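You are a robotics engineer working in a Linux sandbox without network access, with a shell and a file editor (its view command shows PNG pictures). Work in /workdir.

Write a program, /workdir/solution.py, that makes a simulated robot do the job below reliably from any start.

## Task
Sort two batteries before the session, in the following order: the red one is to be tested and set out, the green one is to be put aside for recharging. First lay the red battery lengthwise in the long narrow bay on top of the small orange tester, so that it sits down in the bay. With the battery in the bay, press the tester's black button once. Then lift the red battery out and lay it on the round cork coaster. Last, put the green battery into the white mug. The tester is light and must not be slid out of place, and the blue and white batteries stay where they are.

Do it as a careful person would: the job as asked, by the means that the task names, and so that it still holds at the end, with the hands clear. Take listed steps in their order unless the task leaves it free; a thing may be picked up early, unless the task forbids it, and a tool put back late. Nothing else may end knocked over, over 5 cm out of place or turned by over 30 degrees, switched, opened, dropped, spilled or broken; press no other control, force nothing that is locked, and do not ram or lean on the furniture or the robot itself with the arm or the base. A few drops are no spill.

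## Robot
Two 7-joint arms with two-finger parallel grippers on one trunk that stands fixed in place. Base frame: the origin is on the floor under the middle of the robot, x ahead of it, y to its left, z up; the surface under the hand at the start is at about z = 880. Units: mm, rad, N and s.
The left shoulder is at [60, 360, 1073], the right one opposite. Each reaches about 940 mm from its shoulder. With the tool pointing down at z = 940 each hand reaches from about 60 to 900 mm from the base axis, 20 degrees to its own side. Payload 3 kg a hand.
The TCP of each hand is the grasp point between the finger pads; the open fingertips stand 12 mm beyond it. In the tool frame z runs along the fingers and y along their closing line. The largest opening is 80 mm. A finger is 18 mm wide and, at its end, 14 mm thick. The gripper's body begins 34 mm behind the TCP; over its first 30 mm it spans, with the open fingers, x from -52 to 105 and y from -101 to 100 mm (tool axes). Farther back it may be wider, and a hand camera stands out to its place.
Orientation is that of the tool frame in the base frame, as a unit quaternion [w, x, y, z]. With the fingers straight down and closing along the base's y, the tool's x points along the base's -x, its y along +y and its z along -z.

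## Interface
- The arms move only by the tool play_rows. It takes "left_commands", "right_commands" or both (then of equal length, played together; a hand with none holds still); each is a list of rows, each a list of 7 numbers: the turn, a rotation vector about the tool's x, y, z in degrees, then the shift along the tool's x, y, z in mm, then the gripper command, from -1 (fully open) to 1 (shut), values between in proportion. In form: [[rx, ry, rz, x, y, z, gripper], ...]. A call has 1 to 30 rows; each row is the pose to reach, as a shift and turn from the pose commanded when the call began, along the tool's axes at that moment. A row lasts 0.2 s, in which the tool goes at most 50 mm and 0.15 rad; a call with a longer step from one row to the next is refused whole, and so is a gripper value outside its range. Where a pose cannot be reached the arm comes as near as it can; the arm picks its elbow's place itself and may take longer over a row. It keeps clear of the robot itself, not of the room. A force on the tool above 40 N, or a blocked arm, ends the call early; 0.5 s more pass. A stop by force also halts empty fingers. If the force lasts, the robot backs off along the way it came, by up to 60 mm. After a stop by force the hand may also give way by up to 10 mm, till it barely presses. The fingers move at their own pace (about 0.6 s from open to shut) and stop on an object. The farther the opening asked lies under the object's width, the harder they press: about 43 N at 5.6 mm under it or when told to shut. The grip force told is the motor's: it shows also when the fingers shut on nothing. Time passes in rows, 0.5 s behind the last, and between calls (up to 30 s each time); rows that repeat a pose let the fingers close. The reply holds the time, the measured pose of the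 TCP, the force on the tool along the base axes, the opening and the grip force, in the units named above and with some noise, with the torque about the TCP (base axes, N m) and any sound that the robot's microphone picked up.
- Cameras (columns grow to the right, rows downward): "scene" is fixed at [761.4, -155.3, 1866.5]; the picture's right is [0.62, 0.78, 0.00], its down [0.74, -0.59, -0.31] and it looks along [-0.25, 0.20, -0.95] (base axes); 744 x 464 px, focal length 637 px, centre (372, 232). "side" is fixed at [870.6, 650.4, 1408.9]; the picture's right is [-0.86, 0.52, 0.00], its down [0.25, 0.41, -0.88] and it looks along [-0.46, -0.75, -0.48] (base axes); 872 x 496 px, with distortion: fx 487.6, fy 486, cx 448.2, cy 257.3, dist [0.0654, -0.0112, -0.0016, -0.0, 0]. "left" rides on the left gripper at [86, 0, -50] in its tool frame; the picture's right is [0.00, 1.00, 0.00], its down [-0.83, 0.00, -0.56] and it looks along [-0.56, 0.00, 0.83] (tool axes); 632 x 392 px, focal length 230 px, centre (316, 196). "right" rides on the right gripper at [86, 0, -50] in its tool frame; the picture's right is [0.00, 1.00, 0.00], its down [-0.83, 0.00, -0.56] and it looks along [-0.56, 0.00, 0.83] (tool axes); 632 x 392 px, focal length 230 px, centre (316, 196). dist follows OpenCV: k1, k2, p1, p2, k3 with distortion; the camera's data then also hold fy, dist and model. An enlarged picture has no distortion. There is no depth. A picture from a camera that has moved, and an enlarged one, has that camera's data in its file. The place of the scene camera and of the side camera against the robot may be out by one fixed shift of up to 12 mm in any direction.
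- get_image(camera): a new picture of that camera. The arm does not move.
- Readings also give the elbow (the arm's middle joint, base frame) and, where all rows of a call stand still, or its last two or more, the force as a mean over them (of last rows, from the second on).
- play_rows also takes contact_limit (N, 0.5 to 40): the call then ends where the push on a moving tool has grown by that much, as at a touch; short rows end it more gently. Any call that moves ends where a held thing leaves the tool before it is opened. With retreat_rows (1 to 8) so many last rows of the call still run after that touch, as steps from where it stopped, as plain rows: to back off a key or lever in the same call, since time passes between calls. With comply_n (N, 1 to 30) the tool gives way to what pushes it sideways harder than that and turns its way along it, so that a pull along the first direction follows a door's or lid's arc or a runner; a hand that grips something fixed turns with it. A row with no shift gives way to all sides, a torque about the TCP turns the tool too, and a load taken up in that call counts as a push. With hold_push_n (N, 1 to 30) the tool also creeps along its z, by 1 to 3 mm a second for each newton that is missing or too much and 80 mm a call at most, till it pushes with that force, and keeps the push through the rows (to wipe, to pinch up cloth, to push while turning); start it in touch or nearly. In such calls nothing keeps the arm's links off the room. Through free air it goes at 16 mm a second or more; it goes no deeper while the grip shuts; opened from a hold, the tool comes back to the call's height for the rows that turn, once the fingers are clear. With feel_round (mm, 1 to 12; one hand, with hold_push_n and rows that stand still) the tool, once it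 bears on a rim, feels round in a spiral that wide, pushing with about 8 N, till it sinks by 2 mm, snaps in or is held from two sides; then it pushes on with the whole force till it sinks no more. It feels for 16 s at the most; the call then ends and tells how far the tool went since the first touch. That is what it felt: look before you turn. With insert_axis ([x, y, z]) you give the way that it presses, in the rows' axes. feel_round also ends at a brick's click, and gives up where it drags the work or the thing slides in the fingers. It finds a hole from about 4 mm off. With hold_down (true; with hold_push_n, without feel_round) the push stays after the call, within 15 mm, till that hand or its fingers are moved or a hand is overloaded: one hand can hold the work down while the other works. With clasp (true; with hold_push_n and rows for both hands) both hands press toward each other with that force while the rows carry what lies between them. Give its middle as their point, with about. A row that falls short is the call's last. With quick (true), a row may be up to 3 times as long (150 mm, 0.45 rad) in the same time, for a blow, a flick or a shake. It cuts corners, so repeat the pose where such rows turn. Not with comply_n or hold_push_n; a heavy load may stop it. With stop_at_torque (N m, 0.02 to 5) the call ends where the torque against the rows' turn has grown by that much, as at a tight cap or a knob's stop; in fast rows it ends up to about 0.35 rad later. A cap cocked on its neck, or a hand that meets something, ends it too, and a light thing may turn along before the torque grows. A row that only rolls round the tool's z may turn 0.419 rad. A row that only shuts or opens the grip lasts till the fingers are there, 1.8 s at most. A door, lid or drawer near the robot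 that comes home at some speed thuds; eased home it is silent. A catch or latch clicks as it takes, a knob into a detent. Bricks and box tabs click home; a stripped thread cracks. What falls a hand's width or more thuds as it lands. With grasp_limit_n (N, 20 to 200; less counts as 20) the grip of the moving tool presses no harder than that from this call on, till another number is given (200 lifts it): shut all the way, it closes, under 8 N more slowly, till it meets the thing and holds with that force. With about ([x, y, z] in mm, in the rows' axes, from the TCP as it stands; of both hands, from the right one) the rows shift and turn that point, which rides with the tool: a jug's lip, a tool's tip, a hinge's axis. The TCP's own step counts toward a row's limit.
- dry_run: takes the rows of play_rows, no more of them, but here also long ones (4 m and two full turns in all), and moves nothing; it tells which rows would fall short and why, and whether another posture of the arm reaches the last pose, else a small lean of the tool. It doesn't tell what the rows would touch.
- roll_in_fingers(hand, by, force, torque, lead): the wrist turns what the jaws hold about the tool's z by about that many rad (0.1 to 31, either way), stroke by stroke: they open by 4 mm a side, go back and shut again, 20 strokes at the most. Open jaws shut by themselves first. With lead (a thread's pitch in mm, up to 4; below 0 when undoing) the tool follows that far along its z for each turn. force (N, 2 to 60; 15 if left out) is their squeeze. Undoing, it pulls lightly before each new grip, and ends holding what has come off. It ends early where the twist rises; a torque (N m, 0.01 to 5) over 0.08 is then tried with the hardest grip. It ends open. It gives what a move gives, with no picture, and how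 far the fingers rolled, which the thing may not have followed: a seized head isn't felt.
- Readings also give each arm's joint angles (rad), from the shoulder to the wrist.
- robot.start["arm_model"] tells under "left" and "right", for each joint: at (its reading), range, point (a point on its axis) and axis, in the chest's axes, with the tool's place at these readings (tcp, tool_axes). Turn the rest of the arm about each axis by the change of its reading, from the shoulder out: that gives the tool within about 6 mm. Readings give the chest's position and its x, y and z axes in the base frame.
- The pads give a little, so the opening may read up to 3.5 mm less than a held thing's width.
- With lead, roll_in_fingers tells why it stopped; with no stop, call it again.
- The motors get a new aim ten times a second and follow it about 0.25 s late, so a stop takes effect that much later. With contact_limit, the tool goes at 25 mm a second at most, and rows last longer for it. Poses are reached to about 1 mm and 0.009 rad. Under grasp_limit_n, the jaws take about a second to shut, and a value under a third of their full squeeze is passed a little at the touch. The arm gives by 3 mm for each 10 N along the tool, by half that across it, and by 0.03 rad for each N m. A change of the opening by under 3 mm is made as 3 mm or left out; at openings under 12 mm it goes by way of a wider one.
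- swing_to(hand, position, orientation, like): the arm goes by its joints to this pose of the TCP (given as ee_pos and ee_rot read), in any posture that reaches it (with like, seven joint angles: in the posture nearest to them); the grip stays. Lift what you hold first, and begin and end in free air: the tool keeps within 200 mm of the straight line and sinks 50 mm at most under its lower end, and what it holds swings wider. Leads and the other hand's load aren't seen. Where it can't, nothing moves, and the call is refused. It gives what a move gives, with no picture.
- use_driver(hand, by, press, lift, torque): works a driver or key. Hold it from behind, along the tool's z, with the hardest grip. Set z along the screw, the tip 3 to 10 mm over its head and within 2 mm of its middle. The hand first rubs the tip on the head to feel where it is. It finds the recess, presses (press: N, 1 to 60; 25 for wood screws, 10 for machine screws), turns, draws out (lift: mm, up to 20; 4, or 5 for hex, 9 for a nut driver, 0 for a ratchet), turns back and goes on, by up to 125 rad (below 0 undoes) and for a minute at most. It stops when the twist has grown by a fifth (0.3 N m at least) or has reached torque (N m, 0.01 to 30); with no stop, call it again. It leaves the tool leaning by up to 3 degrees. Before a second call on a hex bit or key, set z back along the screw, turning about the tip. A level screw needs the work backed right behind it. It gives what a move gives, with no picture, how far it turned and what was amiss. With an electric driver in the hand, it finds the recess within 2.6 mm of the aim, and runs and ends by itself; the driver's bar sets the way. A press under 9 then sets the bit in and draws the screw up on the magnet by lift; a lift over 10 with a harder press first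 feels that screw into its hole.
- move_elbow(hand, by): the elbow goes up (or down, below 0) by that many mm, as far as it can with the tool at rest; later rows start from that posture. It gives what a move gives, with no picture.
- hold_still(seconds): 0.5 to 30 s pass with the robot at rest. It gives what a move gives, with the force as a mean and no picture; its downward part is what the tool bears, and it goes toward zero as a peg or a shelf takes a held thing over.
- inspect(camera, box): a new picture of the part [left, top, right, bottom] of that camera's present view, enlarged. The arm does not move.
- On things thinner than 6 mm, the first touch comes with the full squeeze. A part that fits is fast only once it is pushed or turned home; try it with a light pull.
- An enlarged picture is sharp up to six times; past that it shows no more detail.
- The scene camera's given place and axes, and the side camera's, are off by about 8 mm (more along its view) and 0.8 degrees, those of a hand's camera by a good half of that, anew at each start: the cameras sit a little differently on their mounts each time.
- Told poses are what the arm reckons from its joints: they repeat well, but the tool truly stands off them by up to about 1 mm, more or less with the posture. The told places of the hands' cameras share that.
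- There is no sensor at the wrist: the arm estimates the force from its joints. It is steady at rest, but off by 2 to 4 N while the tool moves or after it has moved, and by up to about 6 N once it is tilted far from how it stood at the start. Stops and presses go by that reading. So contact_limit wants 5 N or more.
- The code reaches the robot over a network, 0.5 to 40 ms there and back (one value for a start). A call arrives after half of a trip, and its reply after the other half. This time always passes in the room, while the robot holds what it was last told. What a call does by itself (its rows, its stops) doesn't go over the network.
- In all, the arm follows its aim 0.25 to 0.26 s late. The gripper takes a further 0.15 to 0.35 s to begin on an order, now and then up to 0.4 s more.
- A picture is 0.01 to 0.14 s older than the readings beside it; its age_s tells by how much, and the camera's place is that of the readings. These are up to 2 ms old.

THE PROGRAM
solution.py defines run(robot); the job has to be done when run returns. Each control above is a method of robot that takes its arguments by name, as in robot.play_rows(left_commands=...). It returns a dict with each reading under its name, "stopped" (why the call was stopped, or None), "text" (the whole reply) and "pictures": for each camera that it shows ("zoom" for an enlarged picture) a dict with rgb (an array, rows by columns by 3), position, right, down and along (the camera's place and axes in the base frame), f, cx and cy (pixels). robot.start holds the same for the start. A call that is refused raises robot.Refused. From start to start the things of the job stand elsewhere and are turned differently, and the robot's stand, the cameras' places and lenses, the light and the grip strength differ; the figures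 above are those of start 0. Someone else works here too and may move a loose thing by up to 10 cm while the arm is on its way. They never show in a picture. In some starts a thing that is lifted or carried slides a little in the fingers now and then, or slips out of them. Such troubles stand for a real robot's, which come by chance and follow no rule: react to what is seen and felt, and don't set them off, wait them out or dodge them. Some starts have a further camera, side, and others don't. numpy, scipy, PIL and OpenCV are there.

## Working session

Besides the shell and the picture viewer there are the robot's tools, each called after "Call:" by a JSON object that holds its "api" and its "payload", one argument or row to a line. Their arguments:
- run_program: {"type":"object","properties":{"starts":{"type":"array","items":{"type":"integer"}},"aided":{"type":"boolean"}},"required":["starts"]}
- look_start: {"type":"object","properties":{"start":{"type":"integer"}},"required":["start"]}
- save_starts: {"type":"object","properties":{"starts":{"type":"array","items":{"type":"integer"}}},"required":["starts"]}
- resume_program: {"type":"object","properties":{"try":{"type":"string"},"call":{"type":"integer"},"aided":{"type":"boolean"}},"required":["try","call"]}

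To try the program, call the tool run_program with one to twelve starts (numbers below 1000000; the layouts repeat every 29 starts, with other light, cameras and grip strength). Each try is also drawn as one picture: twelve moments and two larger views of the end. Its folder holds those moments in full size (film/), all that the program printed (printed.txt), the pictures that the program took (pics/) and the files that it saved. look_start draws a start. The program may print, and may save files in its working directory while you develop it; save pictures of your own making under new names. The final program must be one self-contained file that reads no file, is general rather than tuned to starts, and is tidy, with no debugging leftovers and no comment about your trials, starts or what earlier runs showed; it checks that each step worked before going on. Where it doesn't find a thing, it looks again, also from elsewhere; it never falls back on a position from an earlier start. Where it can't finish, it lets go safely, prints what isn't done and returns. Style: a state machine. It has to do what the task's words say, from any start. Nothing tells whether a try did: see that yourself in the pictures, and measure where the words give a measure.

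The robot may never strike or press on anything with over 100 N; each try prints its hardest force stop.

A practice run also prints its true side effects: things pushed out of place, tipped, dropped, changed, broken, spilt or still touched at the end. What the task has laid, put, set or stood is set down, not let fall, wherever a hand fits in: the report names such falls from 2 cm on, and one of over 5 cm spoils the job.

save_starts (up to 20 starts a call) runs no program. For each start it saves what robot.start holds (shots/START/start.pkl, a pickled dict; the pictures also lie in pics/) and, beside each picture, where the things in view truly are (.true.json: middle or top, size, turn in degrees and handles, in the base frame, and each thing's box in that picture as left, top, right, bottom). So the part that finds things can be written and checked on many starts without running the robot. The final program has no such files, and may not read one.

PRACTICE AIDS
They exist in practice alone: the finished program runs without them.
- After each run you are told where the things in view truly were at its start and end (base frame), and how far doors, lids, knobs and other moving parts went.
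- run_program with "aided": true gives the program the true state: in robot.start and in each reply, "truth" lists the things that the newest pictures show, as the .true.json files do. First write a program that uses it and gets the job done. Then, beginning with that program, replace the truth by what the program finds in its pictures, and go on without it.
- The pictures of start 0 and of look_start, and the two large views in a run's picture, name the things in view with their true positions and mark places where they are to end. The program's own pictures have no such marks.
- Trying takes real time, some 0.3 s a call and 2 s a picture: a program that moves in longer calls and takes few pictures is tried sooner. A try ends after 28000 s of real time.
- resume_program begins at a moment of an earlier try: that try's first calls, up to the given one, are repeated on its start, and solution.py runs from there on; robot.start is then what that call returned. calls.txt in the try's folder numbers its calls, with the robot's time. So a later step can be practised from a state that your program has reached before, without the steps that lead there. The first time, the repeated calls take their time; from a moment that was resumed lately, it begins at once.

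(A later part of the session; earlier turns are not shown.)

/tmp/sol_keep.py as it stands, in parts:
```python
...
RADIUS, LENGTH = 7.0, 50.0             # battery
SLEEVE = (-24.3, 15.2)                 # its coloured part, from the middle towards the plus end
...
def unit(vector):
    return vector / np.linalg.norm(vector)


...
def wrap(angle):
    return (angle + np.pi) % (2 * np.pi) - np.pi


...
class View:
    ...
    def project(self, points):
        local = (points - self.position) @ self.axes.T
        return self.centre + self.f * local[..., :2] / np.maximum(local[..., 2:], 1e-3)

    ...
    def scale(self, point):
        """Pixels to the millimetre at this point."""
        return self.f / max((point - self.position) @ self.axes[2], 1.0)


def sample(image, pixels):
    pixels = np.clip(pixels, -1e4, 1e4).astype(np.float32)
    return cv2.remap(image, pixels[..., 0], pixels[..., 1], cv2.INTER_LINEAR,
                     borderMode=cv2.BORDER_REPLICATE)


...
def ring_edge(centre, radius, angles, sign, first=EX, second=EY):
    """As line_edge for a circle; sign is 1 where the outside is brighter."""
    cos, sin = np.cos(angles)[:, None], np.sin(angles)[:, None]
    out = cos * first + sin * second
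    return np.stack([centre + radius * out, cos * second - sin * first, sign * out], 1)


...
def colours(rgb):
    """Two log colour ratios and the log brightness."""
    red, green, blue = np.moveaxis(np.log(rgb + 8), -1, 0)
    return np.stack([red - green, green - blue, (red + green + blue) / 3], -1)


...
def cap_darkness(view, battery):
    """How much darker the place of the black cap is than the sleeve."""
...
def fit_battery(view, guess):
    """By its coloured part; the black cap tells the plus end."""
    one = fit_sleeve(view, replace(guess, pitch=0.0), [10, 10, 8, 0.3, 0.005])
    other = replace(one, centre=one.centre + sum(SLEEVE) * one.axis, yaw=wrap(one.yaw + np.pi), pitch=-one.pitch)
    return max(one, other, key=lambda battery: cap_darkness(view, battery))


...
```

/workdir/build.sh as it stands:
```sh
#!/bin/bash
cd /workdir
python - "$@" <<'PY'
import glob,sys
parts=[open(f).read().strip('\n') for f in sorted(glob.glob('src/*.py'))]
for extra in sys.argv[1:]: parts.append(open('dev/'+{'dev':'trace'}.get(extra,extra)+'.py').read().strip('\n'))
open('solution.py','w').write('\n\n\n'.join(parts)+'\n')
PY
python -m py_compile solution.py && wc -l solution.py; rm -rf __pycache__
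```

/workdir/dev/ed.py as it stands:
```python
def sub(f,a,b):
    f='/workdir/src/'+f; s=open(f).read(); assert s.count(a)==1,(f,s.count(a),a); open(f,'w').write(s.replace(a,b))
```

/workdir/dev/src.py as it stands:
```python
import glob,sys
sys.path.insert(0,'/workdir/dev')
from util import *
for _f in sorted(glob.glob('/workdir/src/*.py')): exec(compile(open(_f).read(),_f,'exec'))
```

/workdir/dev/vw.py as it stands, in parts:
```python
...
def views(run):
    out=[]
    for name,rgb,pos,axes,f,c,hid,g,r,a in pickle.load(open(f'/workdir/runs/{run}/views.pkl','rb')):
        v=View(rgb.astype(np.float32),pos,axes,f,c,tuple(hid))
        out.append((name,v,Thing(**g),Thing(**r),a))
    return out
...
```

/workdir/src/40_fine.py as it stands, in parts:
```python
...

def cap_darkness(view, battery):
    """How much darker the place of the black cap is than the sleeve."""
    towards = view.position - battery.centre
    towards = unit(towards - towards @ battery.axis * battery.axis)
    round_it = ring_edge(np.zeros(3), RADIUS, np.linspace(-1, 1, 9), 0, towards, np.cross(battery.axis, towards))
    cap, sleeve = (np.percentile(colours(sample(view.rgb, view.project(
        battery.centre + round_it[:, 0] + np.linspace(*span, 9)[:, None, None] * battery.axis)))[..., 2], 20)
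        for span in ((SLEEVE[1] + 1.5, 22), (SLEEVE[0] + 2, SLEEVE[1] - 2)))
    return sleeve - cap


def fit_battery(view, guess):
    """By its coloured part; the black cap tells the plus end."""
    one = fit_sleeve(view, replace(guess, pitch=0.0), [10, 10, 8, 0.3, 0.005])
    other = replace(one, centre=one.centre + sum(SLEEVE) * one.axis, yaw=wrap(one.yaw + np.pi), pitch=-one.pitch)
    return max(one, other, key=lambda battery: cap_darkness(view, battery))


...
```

```bash
cd /workdir/dev && python vw.py 022_start48:48,50,52 && cat > t_cap.py <<'E'
from vw import *
import glob,os
rows=[]
for run in sorted(os.listdir('/workdir/runs')):
    if run[:3]<'012' or not os.path.exists(f'/workdir/runs/{run}/views.pkl'): continue
    try: V=views(run)
    except Exception as e: continue
    for i,(name,v,g,r,a) in enumerate(V):
        if name=='fit_battery' and r.quality>0.6:
            o=replace(r, centre=r.centre + sum(SLEEVE) * r.axis, yaw=wrap(r.yaw + np.pi), pitch=-r.pitch)
            rows.append((cap_darkness(v,r)-cap_darkness(v,o),cap_darkness(v,r),cap_darkness(v,o),run,i,r.kind,g.quality,abs(wrap(g.yaw-r.yaw))>1.5,v.scale(r.centre)))
rows.sort()
print(len(rows))
for r in rows[:30]: print([round(float(x),2) if isinstance(x,(float,np.floating)) else x for x in r])
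print(np.percentile([r[0] for r in rows],[1,5,25,50,75]))
E
time python t_cap.py
```

```text
1250
[0.0, 0.3, 0.3, '019_start36', 50, 'green', 1.1, np.False_, 5.94]
[0.0, 0.3, 0.3, '019_start36', 51, 'green', 0.86, np.False_, 5.94]
[0.03, -0.64, -0.67, '013_start16', 38, 'green', 1.0, np.False_, 5.47]
[0.05, 0.4, 0.35, '020_start40', 140, 'red', 1.04, np.False_, 4.6]
[0.06, 0.31, 0.26, '012_start7', 42, 'green', 1.0, np.False_, 6.17]
[0.06, 0.49, 0.44, '014_start43', 6, 'green', 0.89, np.True_, 3.68]
[0.06, 0.49, 0.44, '014_start43', 7, 'green', 0.92, np.True_, 3.68]
[0.06, 0.32, 0.26, '012_start7', 43, 'green', 0.84, np.False_, 6.16]
[0.06, 0.41, 0.35, '020_start40', 141, 'red', 0.98, np.True_, 4.6]
[0.07, 0.92, 0.85, '020_start38', 22, 'red', 0.98, np.False_, 4.81]
[0.07, 0.92, 0.85, '020_start38', 23, 'red', 0.71, np.True_, 4.8]
[0.08, 0.41, 0.33, '020_start44', 85, 'green', 1.1, np.False_, 6.05]
[0.08, 0.41, 0.33, '020_start44', 86, 'green', 0.75, np.False_, 6.05]
[0.08, 0.4, 0.32, '020_start40', 35, 'red', 1.0, np.False_, 4.33]
[0.08, 0.33, 0.25, '020_start40', 109, 'red', 0.97, np.True_, 4.61]
[0.08, 0.39, 0.3, '020_start40', 87, 'red', 0.98, np.True_, 4.6]
[0.09, 0.92, 0.84, '020_start38', 18, 'red', 0.64, np.True_, 4.74]
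[0.09, 0.92, 0.84, '020_start38', 19, 'red', 0.73, np.True_, 4.74]
[0.09, 0.36, 0.28, '020_start40', 160, 'red', 1.04, np.False_, 4.56]
[0.09, 0.36, 0.28, '020_start40', 161, 'red', 0.99, np.True_, 4.56]
[0.09, 0.39, 0.3, '020_start40', 86, 'red', 1.04, np.False_, 4.61]
[0.09, 0.33, 0.24, '020_start40', 108, 'red', 1.1, np.True_, 4.62]
[0.1, 0.32, 0.23, '014_start43', 43, 'green', 0.86, np.True_, 6.02]
[0.1, 0.33, 0.23, '014_start43', 42, 'green', 1.0, np.False_, 6.02]
[0.1, 0.42, 0.32, '020_start40', 135, 'red', 0.98, np.True_, 4.59]
[0.1, 0.42, 0.31, '020_start40', 34, 'red', 1.04, np.False_, 4.33]
[0.1, 0.36, 0.26, '020_start40', 114, 'red', 0.97, np.False_, 4.62]
[0.1, 0.36, 0.26, '020_start40', 115, 'red', 0.97, np.True_, 4.62]
[0.11, 0.39, 0.29, '020_start40', 61, 'red', 0.98, np.True_, 4.6]
[0.11, 0.38, 0.27, '020_start40', 60, 'red', 1.1, np.False_, 4.6]
[0.08183436 0.21142371 0.56642854 0.77732718 0.91951746]
real	0m5.228s
user	0m2.633s
sys	0m2.585s
```

View /workdir/dev/m.png

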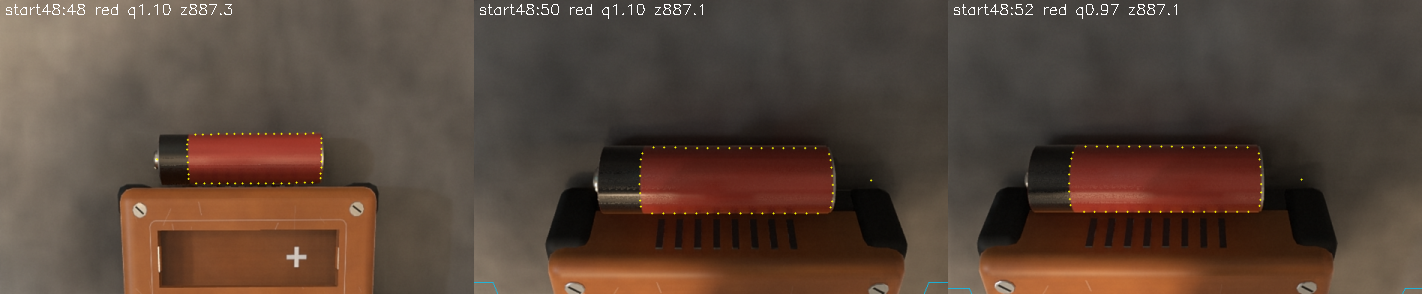

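```bash
cd /workdir/dev && cat >> t_cap.py <<'E'
print([ [round(float(x),2) for x in r[:3]]+[r[4]] for r in rows if r[3]=='022_start48' and 44<r[4]<60])
seen=set();L=[]
for r in rows:
    k=(r[3],r[5])
    if k in seen or r[0]>0.3: continue
    seen.add(k); L.append(f'{r[3]}:{r[4]}')
print(L)
open('low.txt','w').write(' '.join(L[:15]))
E
python t_cap.py | tail -2; python vw.py $(cat low.txt)
```

```text
[[0.24, 0.85, 0.61, 51], [0.25, 0.85, 0.6, 52], [0.36, 0.86, 0.49, 50], [0.36, 0.86, 0.49, 49], [0.41, 0.86, 0.45, 59], [0.59, 0.61, 0.02, 53], [0.59, 0.61, 0.02, 54], [0.62, 0.62, 0.0, 58], [0.62, 0.62, -0.0, 57], [1.0, 0.67, -0.33, 47], [1.0, 0.67, -0.33, 48]]
['019_start36:50', '013_start16:38', '020_start40:140', '012_start7:42', '014_start43:6', '020_start38:22', '020_start44:85', '012_start14:7', '019_start32:7', '015_start56:43', '013_start26:9', '014_start27:42', '014_start23:40', '014_start55:9', '012_start11:58', '018_start79:13', '020_start44:33', '017_start79:13', '022_start38:69', '022_start48:61', '015_start79:12', '019_start33:70', '014_start27:13', '015_start50:12', '019_start37:62', '012_start12:38', '013_start22:7', '012_start8:43', '020_start39:120', '015_start56:13']
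```

View /workdir/dev/m.png

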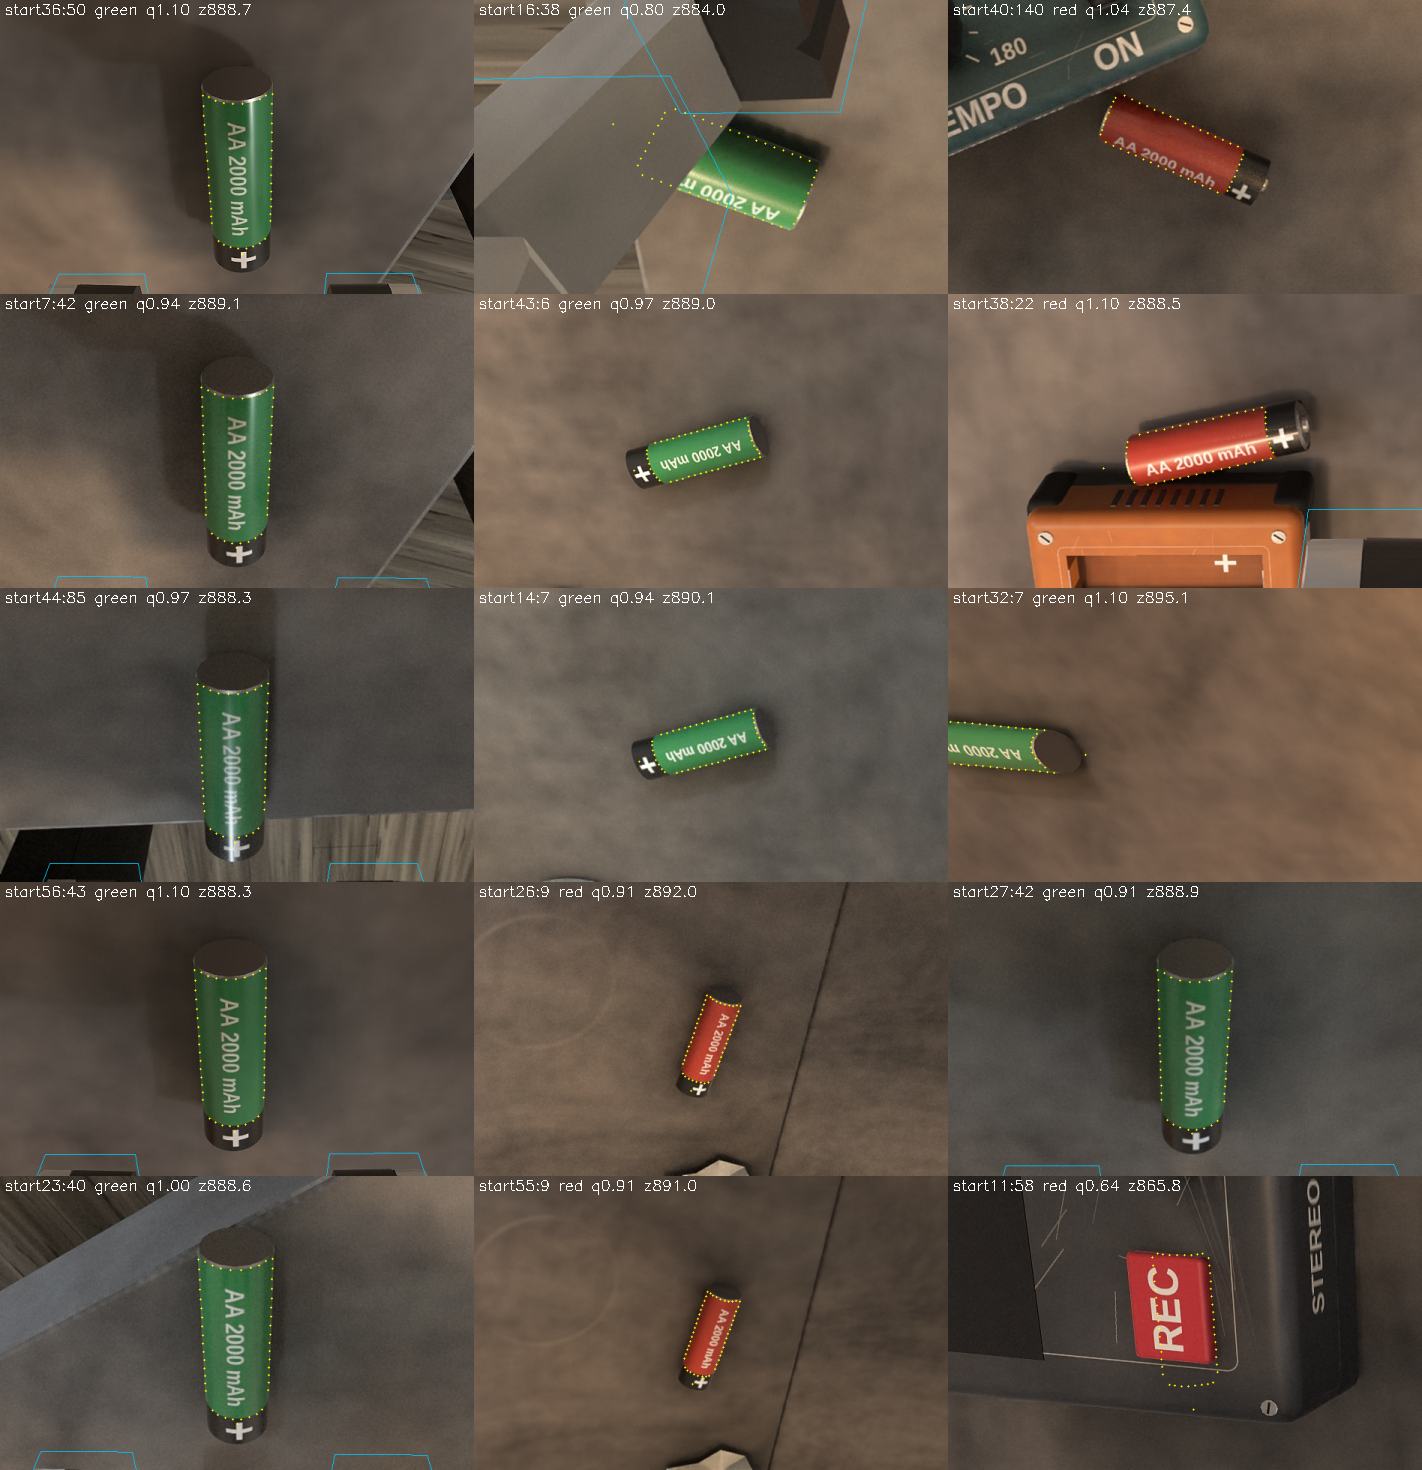

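```bash
cd /workdir/dev && cat > t_cap2.py <<'E'
from vw import *
import os
def patch(view,b,span,wide=1.0,n=13):
    t=view.position-b.centre; t=unit(t-t@b.axis*b.axis)
    r=ring_edge(np.zeros(3),RADIUS,np.linspace(-wide,wide,n),0,t,np.cross(b.axis,t))
    return colours(sample(view.rgb,view.project(b.centre+r[:,0]+np.linspace(*span,n)[:,None,None]*b.axis)))
def feats(v,b):
    c=patch(v,b,(SLEEVE[1]+1.5,22),1.2,17)[...,2]
    lo,hi=np.percentile(c,[20,95])
    rough=np.abs(np.diff(c,axis=1)).mean()
    return np.array([-lo,hi-lo,rough])
rows=[]
for run in sorted(os.listdir('/workdir/runs')):
    if run[:3]<'012' or not os.path.exists(f'/workdir/runs/{run}/views.pkl'): continue
    try: V=views(run)
    except Exception as e: continue
    for i,(name,v,g,r,a) in enumerate(V):
        if name=='fit_battery' and r.quality>0.7:
            o=replace(r, centre=r.centre + sum(SLEEVE) * r.axis, yaw=wrap(r.yaw + np.pi), pitch=-r.pitch)
            rows.append((run,i,feats(v,r)-feats(v,o)))
F=np.array([r[2] for r in rows])
for w in ([1,0,0],[1,.3,0],[1,.5,0],[1,1,0],[1,0,3],[1,0,6],[1,.5,3]):
    s=F@w; o=np.argsort(s)
    print(w,np.round(np.percentile(s,[1,2,5,25,50]),2),[(rows[i][0][1:3]+rows[i][0][9:]+':'+str(rows[i][1]),round(float(s[i]),2)) for i in o[:16]])
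v=views('012_start11')[58]; print(fit_battery(v[1],v[2]))
E
python t_cap2.py
```

```text
[1, 0, 0] [0.05 0.15 0.27 0.59 0.77] [('2038:22', -0.08), ('2038:23', -0.08), ('2040:34', -0.07), ('2040:35', -0.07), ('1936:50', -0.03), ('1936:51', -0.03), ('2038:18', -0.02), ('2038:19', -0.02), ('1316:38', 0.01), ('2040:26', 0.04), ('2040:27', 0.04), ('127:42', 0.05), ('127:43', 0.05), ('1556:42', 0.07), ('1556:43', 0.07), ('1932:7', 0.12)]
[1, 0.3, 0] [-0.07  0.09  0.55  0.91  1.18] [('2038:22', -0.37), ('2038:23', -0.37), ('2038:18', -0.29), ('2038:19', -0.29), ('2040:27', -0.28), ('2040:26', -0.28), ('2040:100', -0.2), ('2040:34', -0.2), ('2040:35', -0.2), ('2040:101', -0.2), ('1932:7', -0.17), ('2040:106', -0.07), ('2040:107', -0.07), ('2040:73', -0.06), ('2040:72', -0.06), ('2040:78', -0.06)]
[1, 0.5, 0] [-0.28 -0.02  0.69  1.11  1.49] [('2038:23', -0.57), ('2038:22', -0.57), ('2040:27', -0.5), ('2040:26', -0.5), ('2038:18', -0.48), ('2038:19', -0.48), ('2040:100', -0.44), ('2040:101', -0.44), ('1932:7', -0.36), ('2040:106', -0.3), ('2040:107', -0.29), ('2040:34', -0.29), ('2040:35', -0.29), ('2040:127', -0.28), ('2040:73', -0.28), ('2040:72', -0.28)]
[1, 1, 0] [-0.83 -0.37  0.84  1.69  2.24] [('2038:23', -1.05), ('2038:22', -1.05), ('2040:100', -1.05), ('2040:101', -1.03), ('2040:27', -1.03), ('2040:26', -1.03), ('2038:18', -0.94), ('2038:19', -0.94), ('2040:127', -0.86), ('2040:106', -0.85), ('2040:107', -0.85), ('1932:7', -0.84), ('2040:78', -0.83), ('2040:79', -0.83), ('2040:126', -0.81), ('2040:73', -0.81)]
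[1, 0, 3] [-0.28  0.02  0.67  1.07  1.37] [('2040:27', -0.59), ('2040:26', -0.59), ('2038:22', -0.56), ('2038:23', -0.56), ('2038:19', -0.48), ('2038:18', -0.48), ('2040:100', -0.35), ('2040:35', -0.34), ('2040:101', -0.34), ('2040:34', -0.33), ('2040:78', -0.31), ('2040:79', -0.31), ('2040:106', -0.28), ('2040:107', -0.28), ('1932:7', -0.26), ('2040:73', -0.25)]
[1, 0, 6] [-0.79 -0.33  0.76  1.57  1.99] [('2040:26', -1.22), ('2040:27', -1.22), ('2038:22', -1.04), ('2038:23', -1.04), ('2038:18', -0.95), ('2038:19', -0.95), ('2040:78', -0.9), ('2040:79', -0.9), ('2040:100', -0.86), ('2040:101', -0.85), ('2040:106', -0.81), ('2040:107', -0.81), ('2040:133', -0.79), ('2040:132', -0.79), ('2040:73', -0.75), ('2040:72', -0.75)]
[1, 0.5, 3] [-0.78 -0.34  0.86  1.61  2.12] [('2040:27', -1.13), ('2040:26', -1.13), ('2038:22', -1.04), ('2038:23', -1.04), ('2040:100', -0.95), ('2038:18', -0.94), ('2038:19', -0.94), ('2040:101', -0.94), ('2040:78', -0.86), ('2040:79', -0.86), ('2040:106', -0.83), ('2040:107', -0.83), ('2040:73', -0.78), ('2040:72', -0.78), ('2040:133', -0.78), ('2040:132', -0.78)]
Thing(kind='red', centre=array([ 891.39209191, -173.36883889,  865.76864107]), yaw=np.float64(1.4628674865502718), pitch=np.float64(3.004742742215902e-05), quality=np.float64(0.5375), handles=())
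```

```bash
cd /workdir/dev && cat >> t_cap2.py <<'E'
print()
for w in ([1,.5,3],[1,0,6],[1,0,10],[1,1,0],[0,0,10],[.5,0,10]):
    s=F@w; o=np.argsort(s); seen=set(); L=[]
    for i in o:
        k=(rows[i][0],rows[i][1]//6)
        if k in seen or s[i]>0.7: continue
        seen.add(k); L.append((rows[i][0][1:3]+'_'+rows[i][0][9:]+':'+str(rows[i][1]),round(float(s[i]),2)))
    print(w,L,'\n')
for r in rows:
    if r[0]=='022_start48' and 46<r[1]<62: print(r[1],np.round(r[2],2))
E
python t_cap2.py | tail -26
```

```text
[1, 0.5, 3] [('20_40:27', -1.13), ('20_38:22', -1.04), ('20_40:100', -0.95), ('20_40:78', -0.86), ('20_40:106', -0.83), ('20_40:73', -0.78), ('20_40:133', -0.78), ('20_40:127', -0.75), ('19_32:7', -0.74), ('22_48:60', -0.61), ('22_48:59', -0.6), ('20_40:35', -0.56), ('22_48:49', -0.39), ('20_41:18', -0.15), ('13_16:38', -0.03), ('20_40:53', 0.19), ('15_50:12', 0.2), ('12_8:9', 0.25), ('19_37:7', 0.29), ('22_38:42', 0.3), ('20_40:47', 0.39), ('22_48:84', 0.39), ('17_79:29', 0.48), ('22_45:63', 0.69)] 

[1, 0, 6] [('20_40:26', -1.22), ('20_38:22', -1.04), ('20_40:78', -0.9), ('20_40:100', -0.86), ('20_40:106', -0.81), ('20_40:133', -0.79), ('20_40:73', -0.75), ('20_40:127', -0.65), ('19_32:7', -0.64), ('20_40:35', -0.62), ('22_48:60', -0.46), ('22_48:59', -0.45), ('22_48:49', -0.37), ('12_8:9', -0.26), ('20_41:18', -0.24), ('13_16:38', -0.02), ('19_37:7', 0.01), ('15_50:12', 0.19), ('22_38:45', 0.22), ('17_79:29', 0.26), ('20_40:52', 0.28), ('22_48:84', 0.42), ('20_40:47', 0.42), ('20_40:153', 0.53), ('22_45:64', 0.64), ('22_48:105', 0.65), ('19_33:55', 0.68)] 

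[1, 0, 10] [('20_40:27', -2.07), ('20_40:78', -1.68), ('20_38:22', -1.68), ('20_40:132', -1.56), ('20_40:106', -1.53), ('20_40:100', -1.53), ('20_40:73', -1.43), ('20_40:127', -1.27), ('19_32:7', -1.15), ('22_48:60', -1.03), ('22_48:59', -1.0), ('20_40:35', -0.99), ('12_8:9', -0.94), ('22_48:49', -0.89), ('20_41:18', -0.6), ('19_37:7', -0.43), ('13_16:38', -0.04), ('22_38:45', -0.03), ('20_40:52', 0.1), ('15_50:12', 0.15), ('17_79:29', 0.16), ('20_40:46', 0.24), ('20_40:153', 0.37), ('22_48:84', 0.4), ('22_48:105', 0.48), ('20_41:72', 0.58), ('22_45:64', 0.61), ('22_46:74', 0.64), ('19_33:47', 0.68), ('19_33:55', 0.7)] 

[1, 1, 0] [('20_38:23', -1.05), ('20_40:100', -1.05), ('20_40:27', -1.03), ('20_40:127', -0.86), ('20_40:106', -0.85), ('19_32:7', -0.84), ('20_40:78', -0.83), ('20_40:73', -0.81), ('20_40:133', -0.77), ('22_48:60', -0.76), ('22_48:59', -0.74), ('20_40:34', -0.51), ('22_48:49', -0.41), ('20_41:18', -0.05), ('13_16:38', -0.05), ('20_40:53', 0.08), ('15_50:12', 0.22), ('20_40:47', 0.35), ('22_38:42', 0.35), ('22_48:84', 0.36), ('19_37:6', 0.56)] 

[0, 0, 10] [('20_40:27', -2.11), ('20_40:78', -1.96), ('20_40:132', -1.92), ('20_40:107', -1.79), ('12_8:9', -1.7), ('20_40:101', -1.69), ('20_40:73', -1.69), ('20_38:22', -1.59), ('20_40:126', -1.59), ('22_48:60', -1.43), ('22_48:59', -1.37), ('22_48:49', -1.3), ('19_32:7', -1.27), ('19_37:6', -1.1), ('20_40:35', -0.93), ('20_41:18', -0.9), ('22_38:45', -0.62), ('20_40:46', -0.45), ('20_40:52', -0.43), ('20_41:72', -0.43), ('22_48:105', -0.42), ('20_40:153', -0.42), ('22_46:74', -0.32), ('17_79:29', -0.23), ('19_33:47', -0.15), ('15_50:12', -0.1), ('19_33:48', -0.09), ('20_40:174', -0.08), ('22_45:64', -0.08), ('22_48:84', -0.05), ('13_16:38', -0.05), ('22_45:25', -0.02), ('22_45:18', -0.02), ('13_19:37', 0.01),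 ('19_33:56', 0.05), ('22_46:61', 0.06), ('22_45:74', 0.1), ('15_50:36', 0.19), ('22_38:33', 0.28), ('13_15:39', 0.28), ('14_55:56', 0.3), ('22_38:56', 0.3), ('15_21:39', 0.3), ('14_23:36', 0.32), ('15_31:55', 0.32), ('22_38:77', 0.35), ('22_45:35', 0.36), ('22_45:36', 0.37), ('16_79:62', 0.37), ('19_36:37', 0.38), ('13_22:37', 0.39), ('16_79:40', 0.41), ('14_18:39', 0.41), ('15_30:40', 0.41), ('13_19:52', 0.42), ('15_30:55', 0.44), ('19_33:12', 0.45), ('19_36:117', 0.46), ('19_33:41', 0.52), ('15_56:37', 0.59), ('22_48:35', 0.63), ('22_46:24', 0.69)] 

[0.5, 0, 10] [('20_40:27', -2.09), ('20_40:78', -1.82), ('20_40:132', -1.74), ('20_40:106', -1.66), ('20_38:22', -1.63), ('20_40:100', -1.61), ('20_40:73', -1.56), ('20_40:126', -1.43), ('12_8:9', -1.32), ('22_48:60', -1.23), ('19_32:7', -1.21), ('22_48:59', -1.19), ('22_48:49', -1.09), ('20_40:35', -0.96), ('19_37:7', -0.76), ('20_41:18', -0.75), ('22_38:45', -0.32), ('20_40:52', -0.17), ('20_40:46', -0.11), ('13_16:38', -0.05), ('17_79:29', -0.04), ('20_40:153', -0.02), ('15_50:12', 0.02), ('22_48:105', 0.03), ('20_41:72', 0.08), ('22_46:74', 0.16), ('22_48:84', 0.17), ('19_33:47', 0.26), ('22_45:64', 0.27), ('19_33:48', 0.32), ('20_40:174', 0.32), ('19_33:55', 0.37), ('13_19:37', 0.38), ('22_46:61', 0.47), ('22_45:25', 0.5), ('22_45:18', 0.51), ('22_45:74', 0.54), ('15_50:36', 0.56), ('15_31:55', 0.63), ('16_79:62', 0.66), ('22_38:56', 0.67), ('14_23:36', 0.68), ('13_15:39', 0.7)] 

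47 [0.98 1.04 0.14]
48 [0.98 1.04 0.14]
49 [ 0.41 -0.82 -0.13]
50 [ 0.41 -0.82 -0.13]
51 [ 0.31 -0.09 -0.06]
52 [ 0.31 -0.07 -0.06]
53 [0.58 0.72 0.12]
54 [0.58 0.72 0.12]
57 [0.59 0.68 0.1 ]
58 [0.59 0.69 0.11]
59 [ 0.37 -1.12 -0.14]
60 [ 0.4  -1.16 -0.14]
61 [ 0.26 -0.55 -0.08]
```

```bash
cd /workdir/dev && python vw.py 020_start41:18 020_start40:53,47,100 015_start50:12 022_start38:42 022_start48:84,51 019_start37:6
```

```text
(no output)
```

View /workdir/dev/m.png

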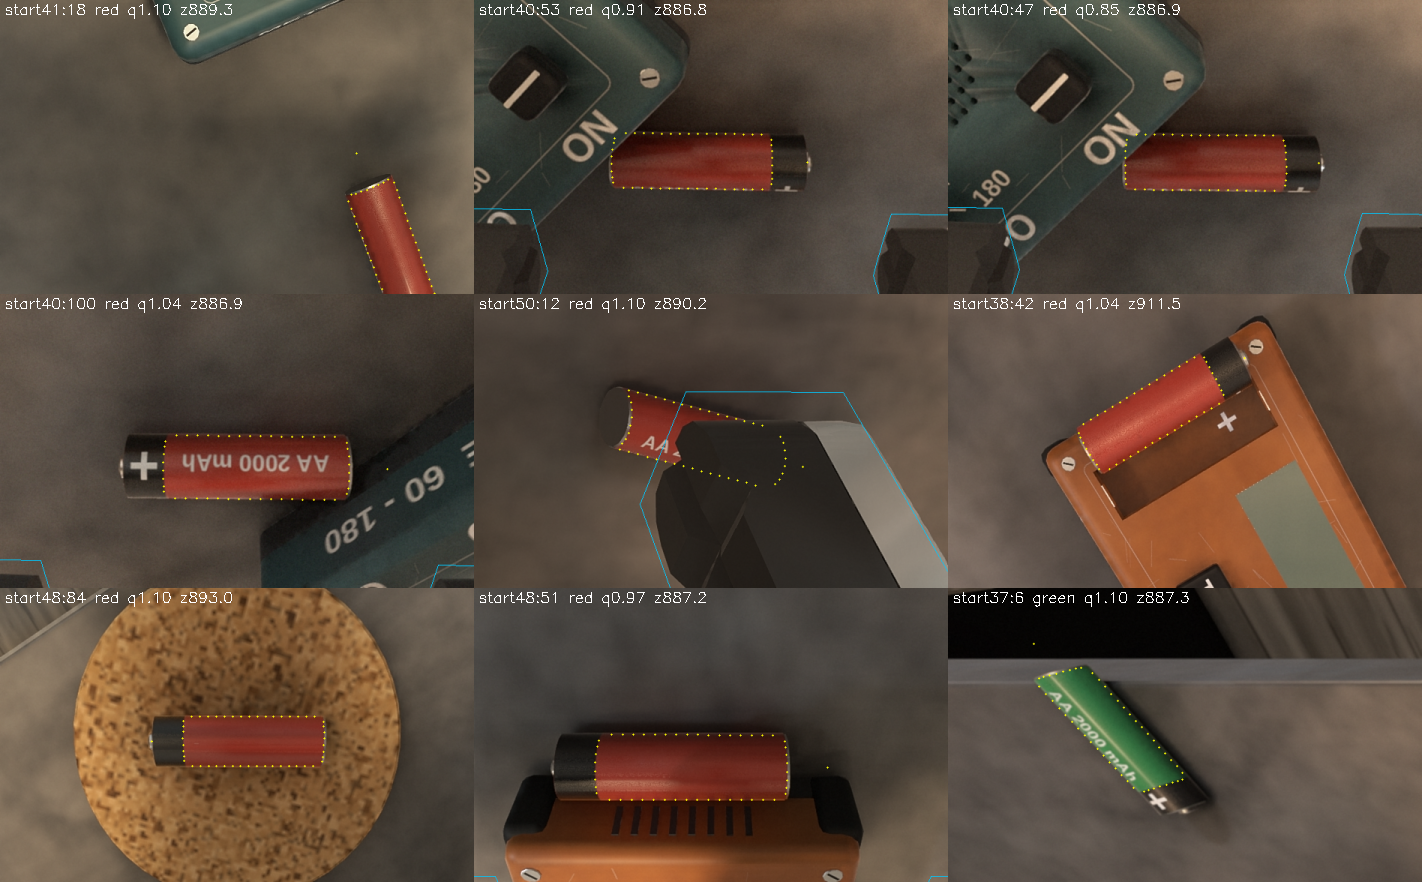

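```bash
cd /workdir && python - <<'E'
import sys; sys.path.insert(0,'dev')
from ed import sub
import re
s=open('src/40_fine.py').read()
i=s.index('def cap_darkness'); j=s.index('def fit_battery')
s=s[:i]+'''def cap_likeness(view, battery):
    """High where the place of the cap is dark but for a bright mark or gleam."""
    towards = view.position - battery.centre
    towards = unit(towards - towards @ battery.axis * battery.axis)
    arc = ring_edge(battery.centre, RADIUS, np.linspace(-1.2, 1.2, 17), 0, towards, np.cross(battery.axis, towards))
    cap = arc[:, 0] + np.linspace(SLEEVE[1] + 1.5, 22, 17)[:, None, None] * battery.axis
    dark, bright = np.percentile(colours(sample(view.rgb, view.project(cap)))[..., 2], [20, 95])
    return 0.8 * (bright - dark) - dark


'''+s[j:]
s=s.replace('cap_darkness','cap_likeness')
open('src/40_fine.py','w').write(s)
E
./build.sh && cd dev && sed -i 's/cap_darkness/cap_likeness/g' t_cap.py && python t_cap.py | cut -c1-200 | sed -n '1,4p;24,33p'
```

```text
1451 solution.py
1250
[-0.86, -2.54, -1.68, '020_start38', 23, 'red', 0.71, np.True_, 4.8]
[-0.86, -2.54, -1.68, '020_start38', 22, 'red', 0.98, np.False_, 4.81]
[-0.82, -3.07, -2.25, '020_start40', 26, 'red', 0.99, np.False_, 5.25]
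[-0.42, -2.82, -2.4, '020_start40', 35, 'red', 1.0, np.False_, 4.33]
[-0.24, -1.91, -1.67, '022_start48', 49, 'red', 1.1, np.True_, 6.13]
[-0.24, -1.91, -1.67, '022_start48', 50, 'red', 0.78, np.False_, 6.13]
[-0.2, -2.17, -1.97, '022_start48', 62, 'red', 0.59, np.True_, 6.69]
[-0.18, -2.16, -1.98, '022_start48', 61, 'red', 1.04, np.False_, 6.69]
[-0.04, -4.54, -4.5, '013_start16', 38, 'green', 1.0, np.False_, 5.47]
[0.02, -3.92, -3.94, '020_start41', 18, 'red', 0.94, np.False_, 4.51]
[0.1, -3.87, -3.98, '012_start11', 58, 'red', 0.57, np.False_, 4.43]
[-0.60633842  0.79019433  1.41263813  1.91784409  2.20704338]
[[-0.52, -2.0, -1.48, 59], [-0.24, -1.91, -1.67, 49], [-0.24, -1.91, -1.67, 50], [0.23, -2.19, -2.42, 51], [0.25, -2.19, -2.44, 52], [1.13, -2.42, -3.55, 57], [1.15, -2.41, -3.55, 58], [1.16, -2.41, -
```

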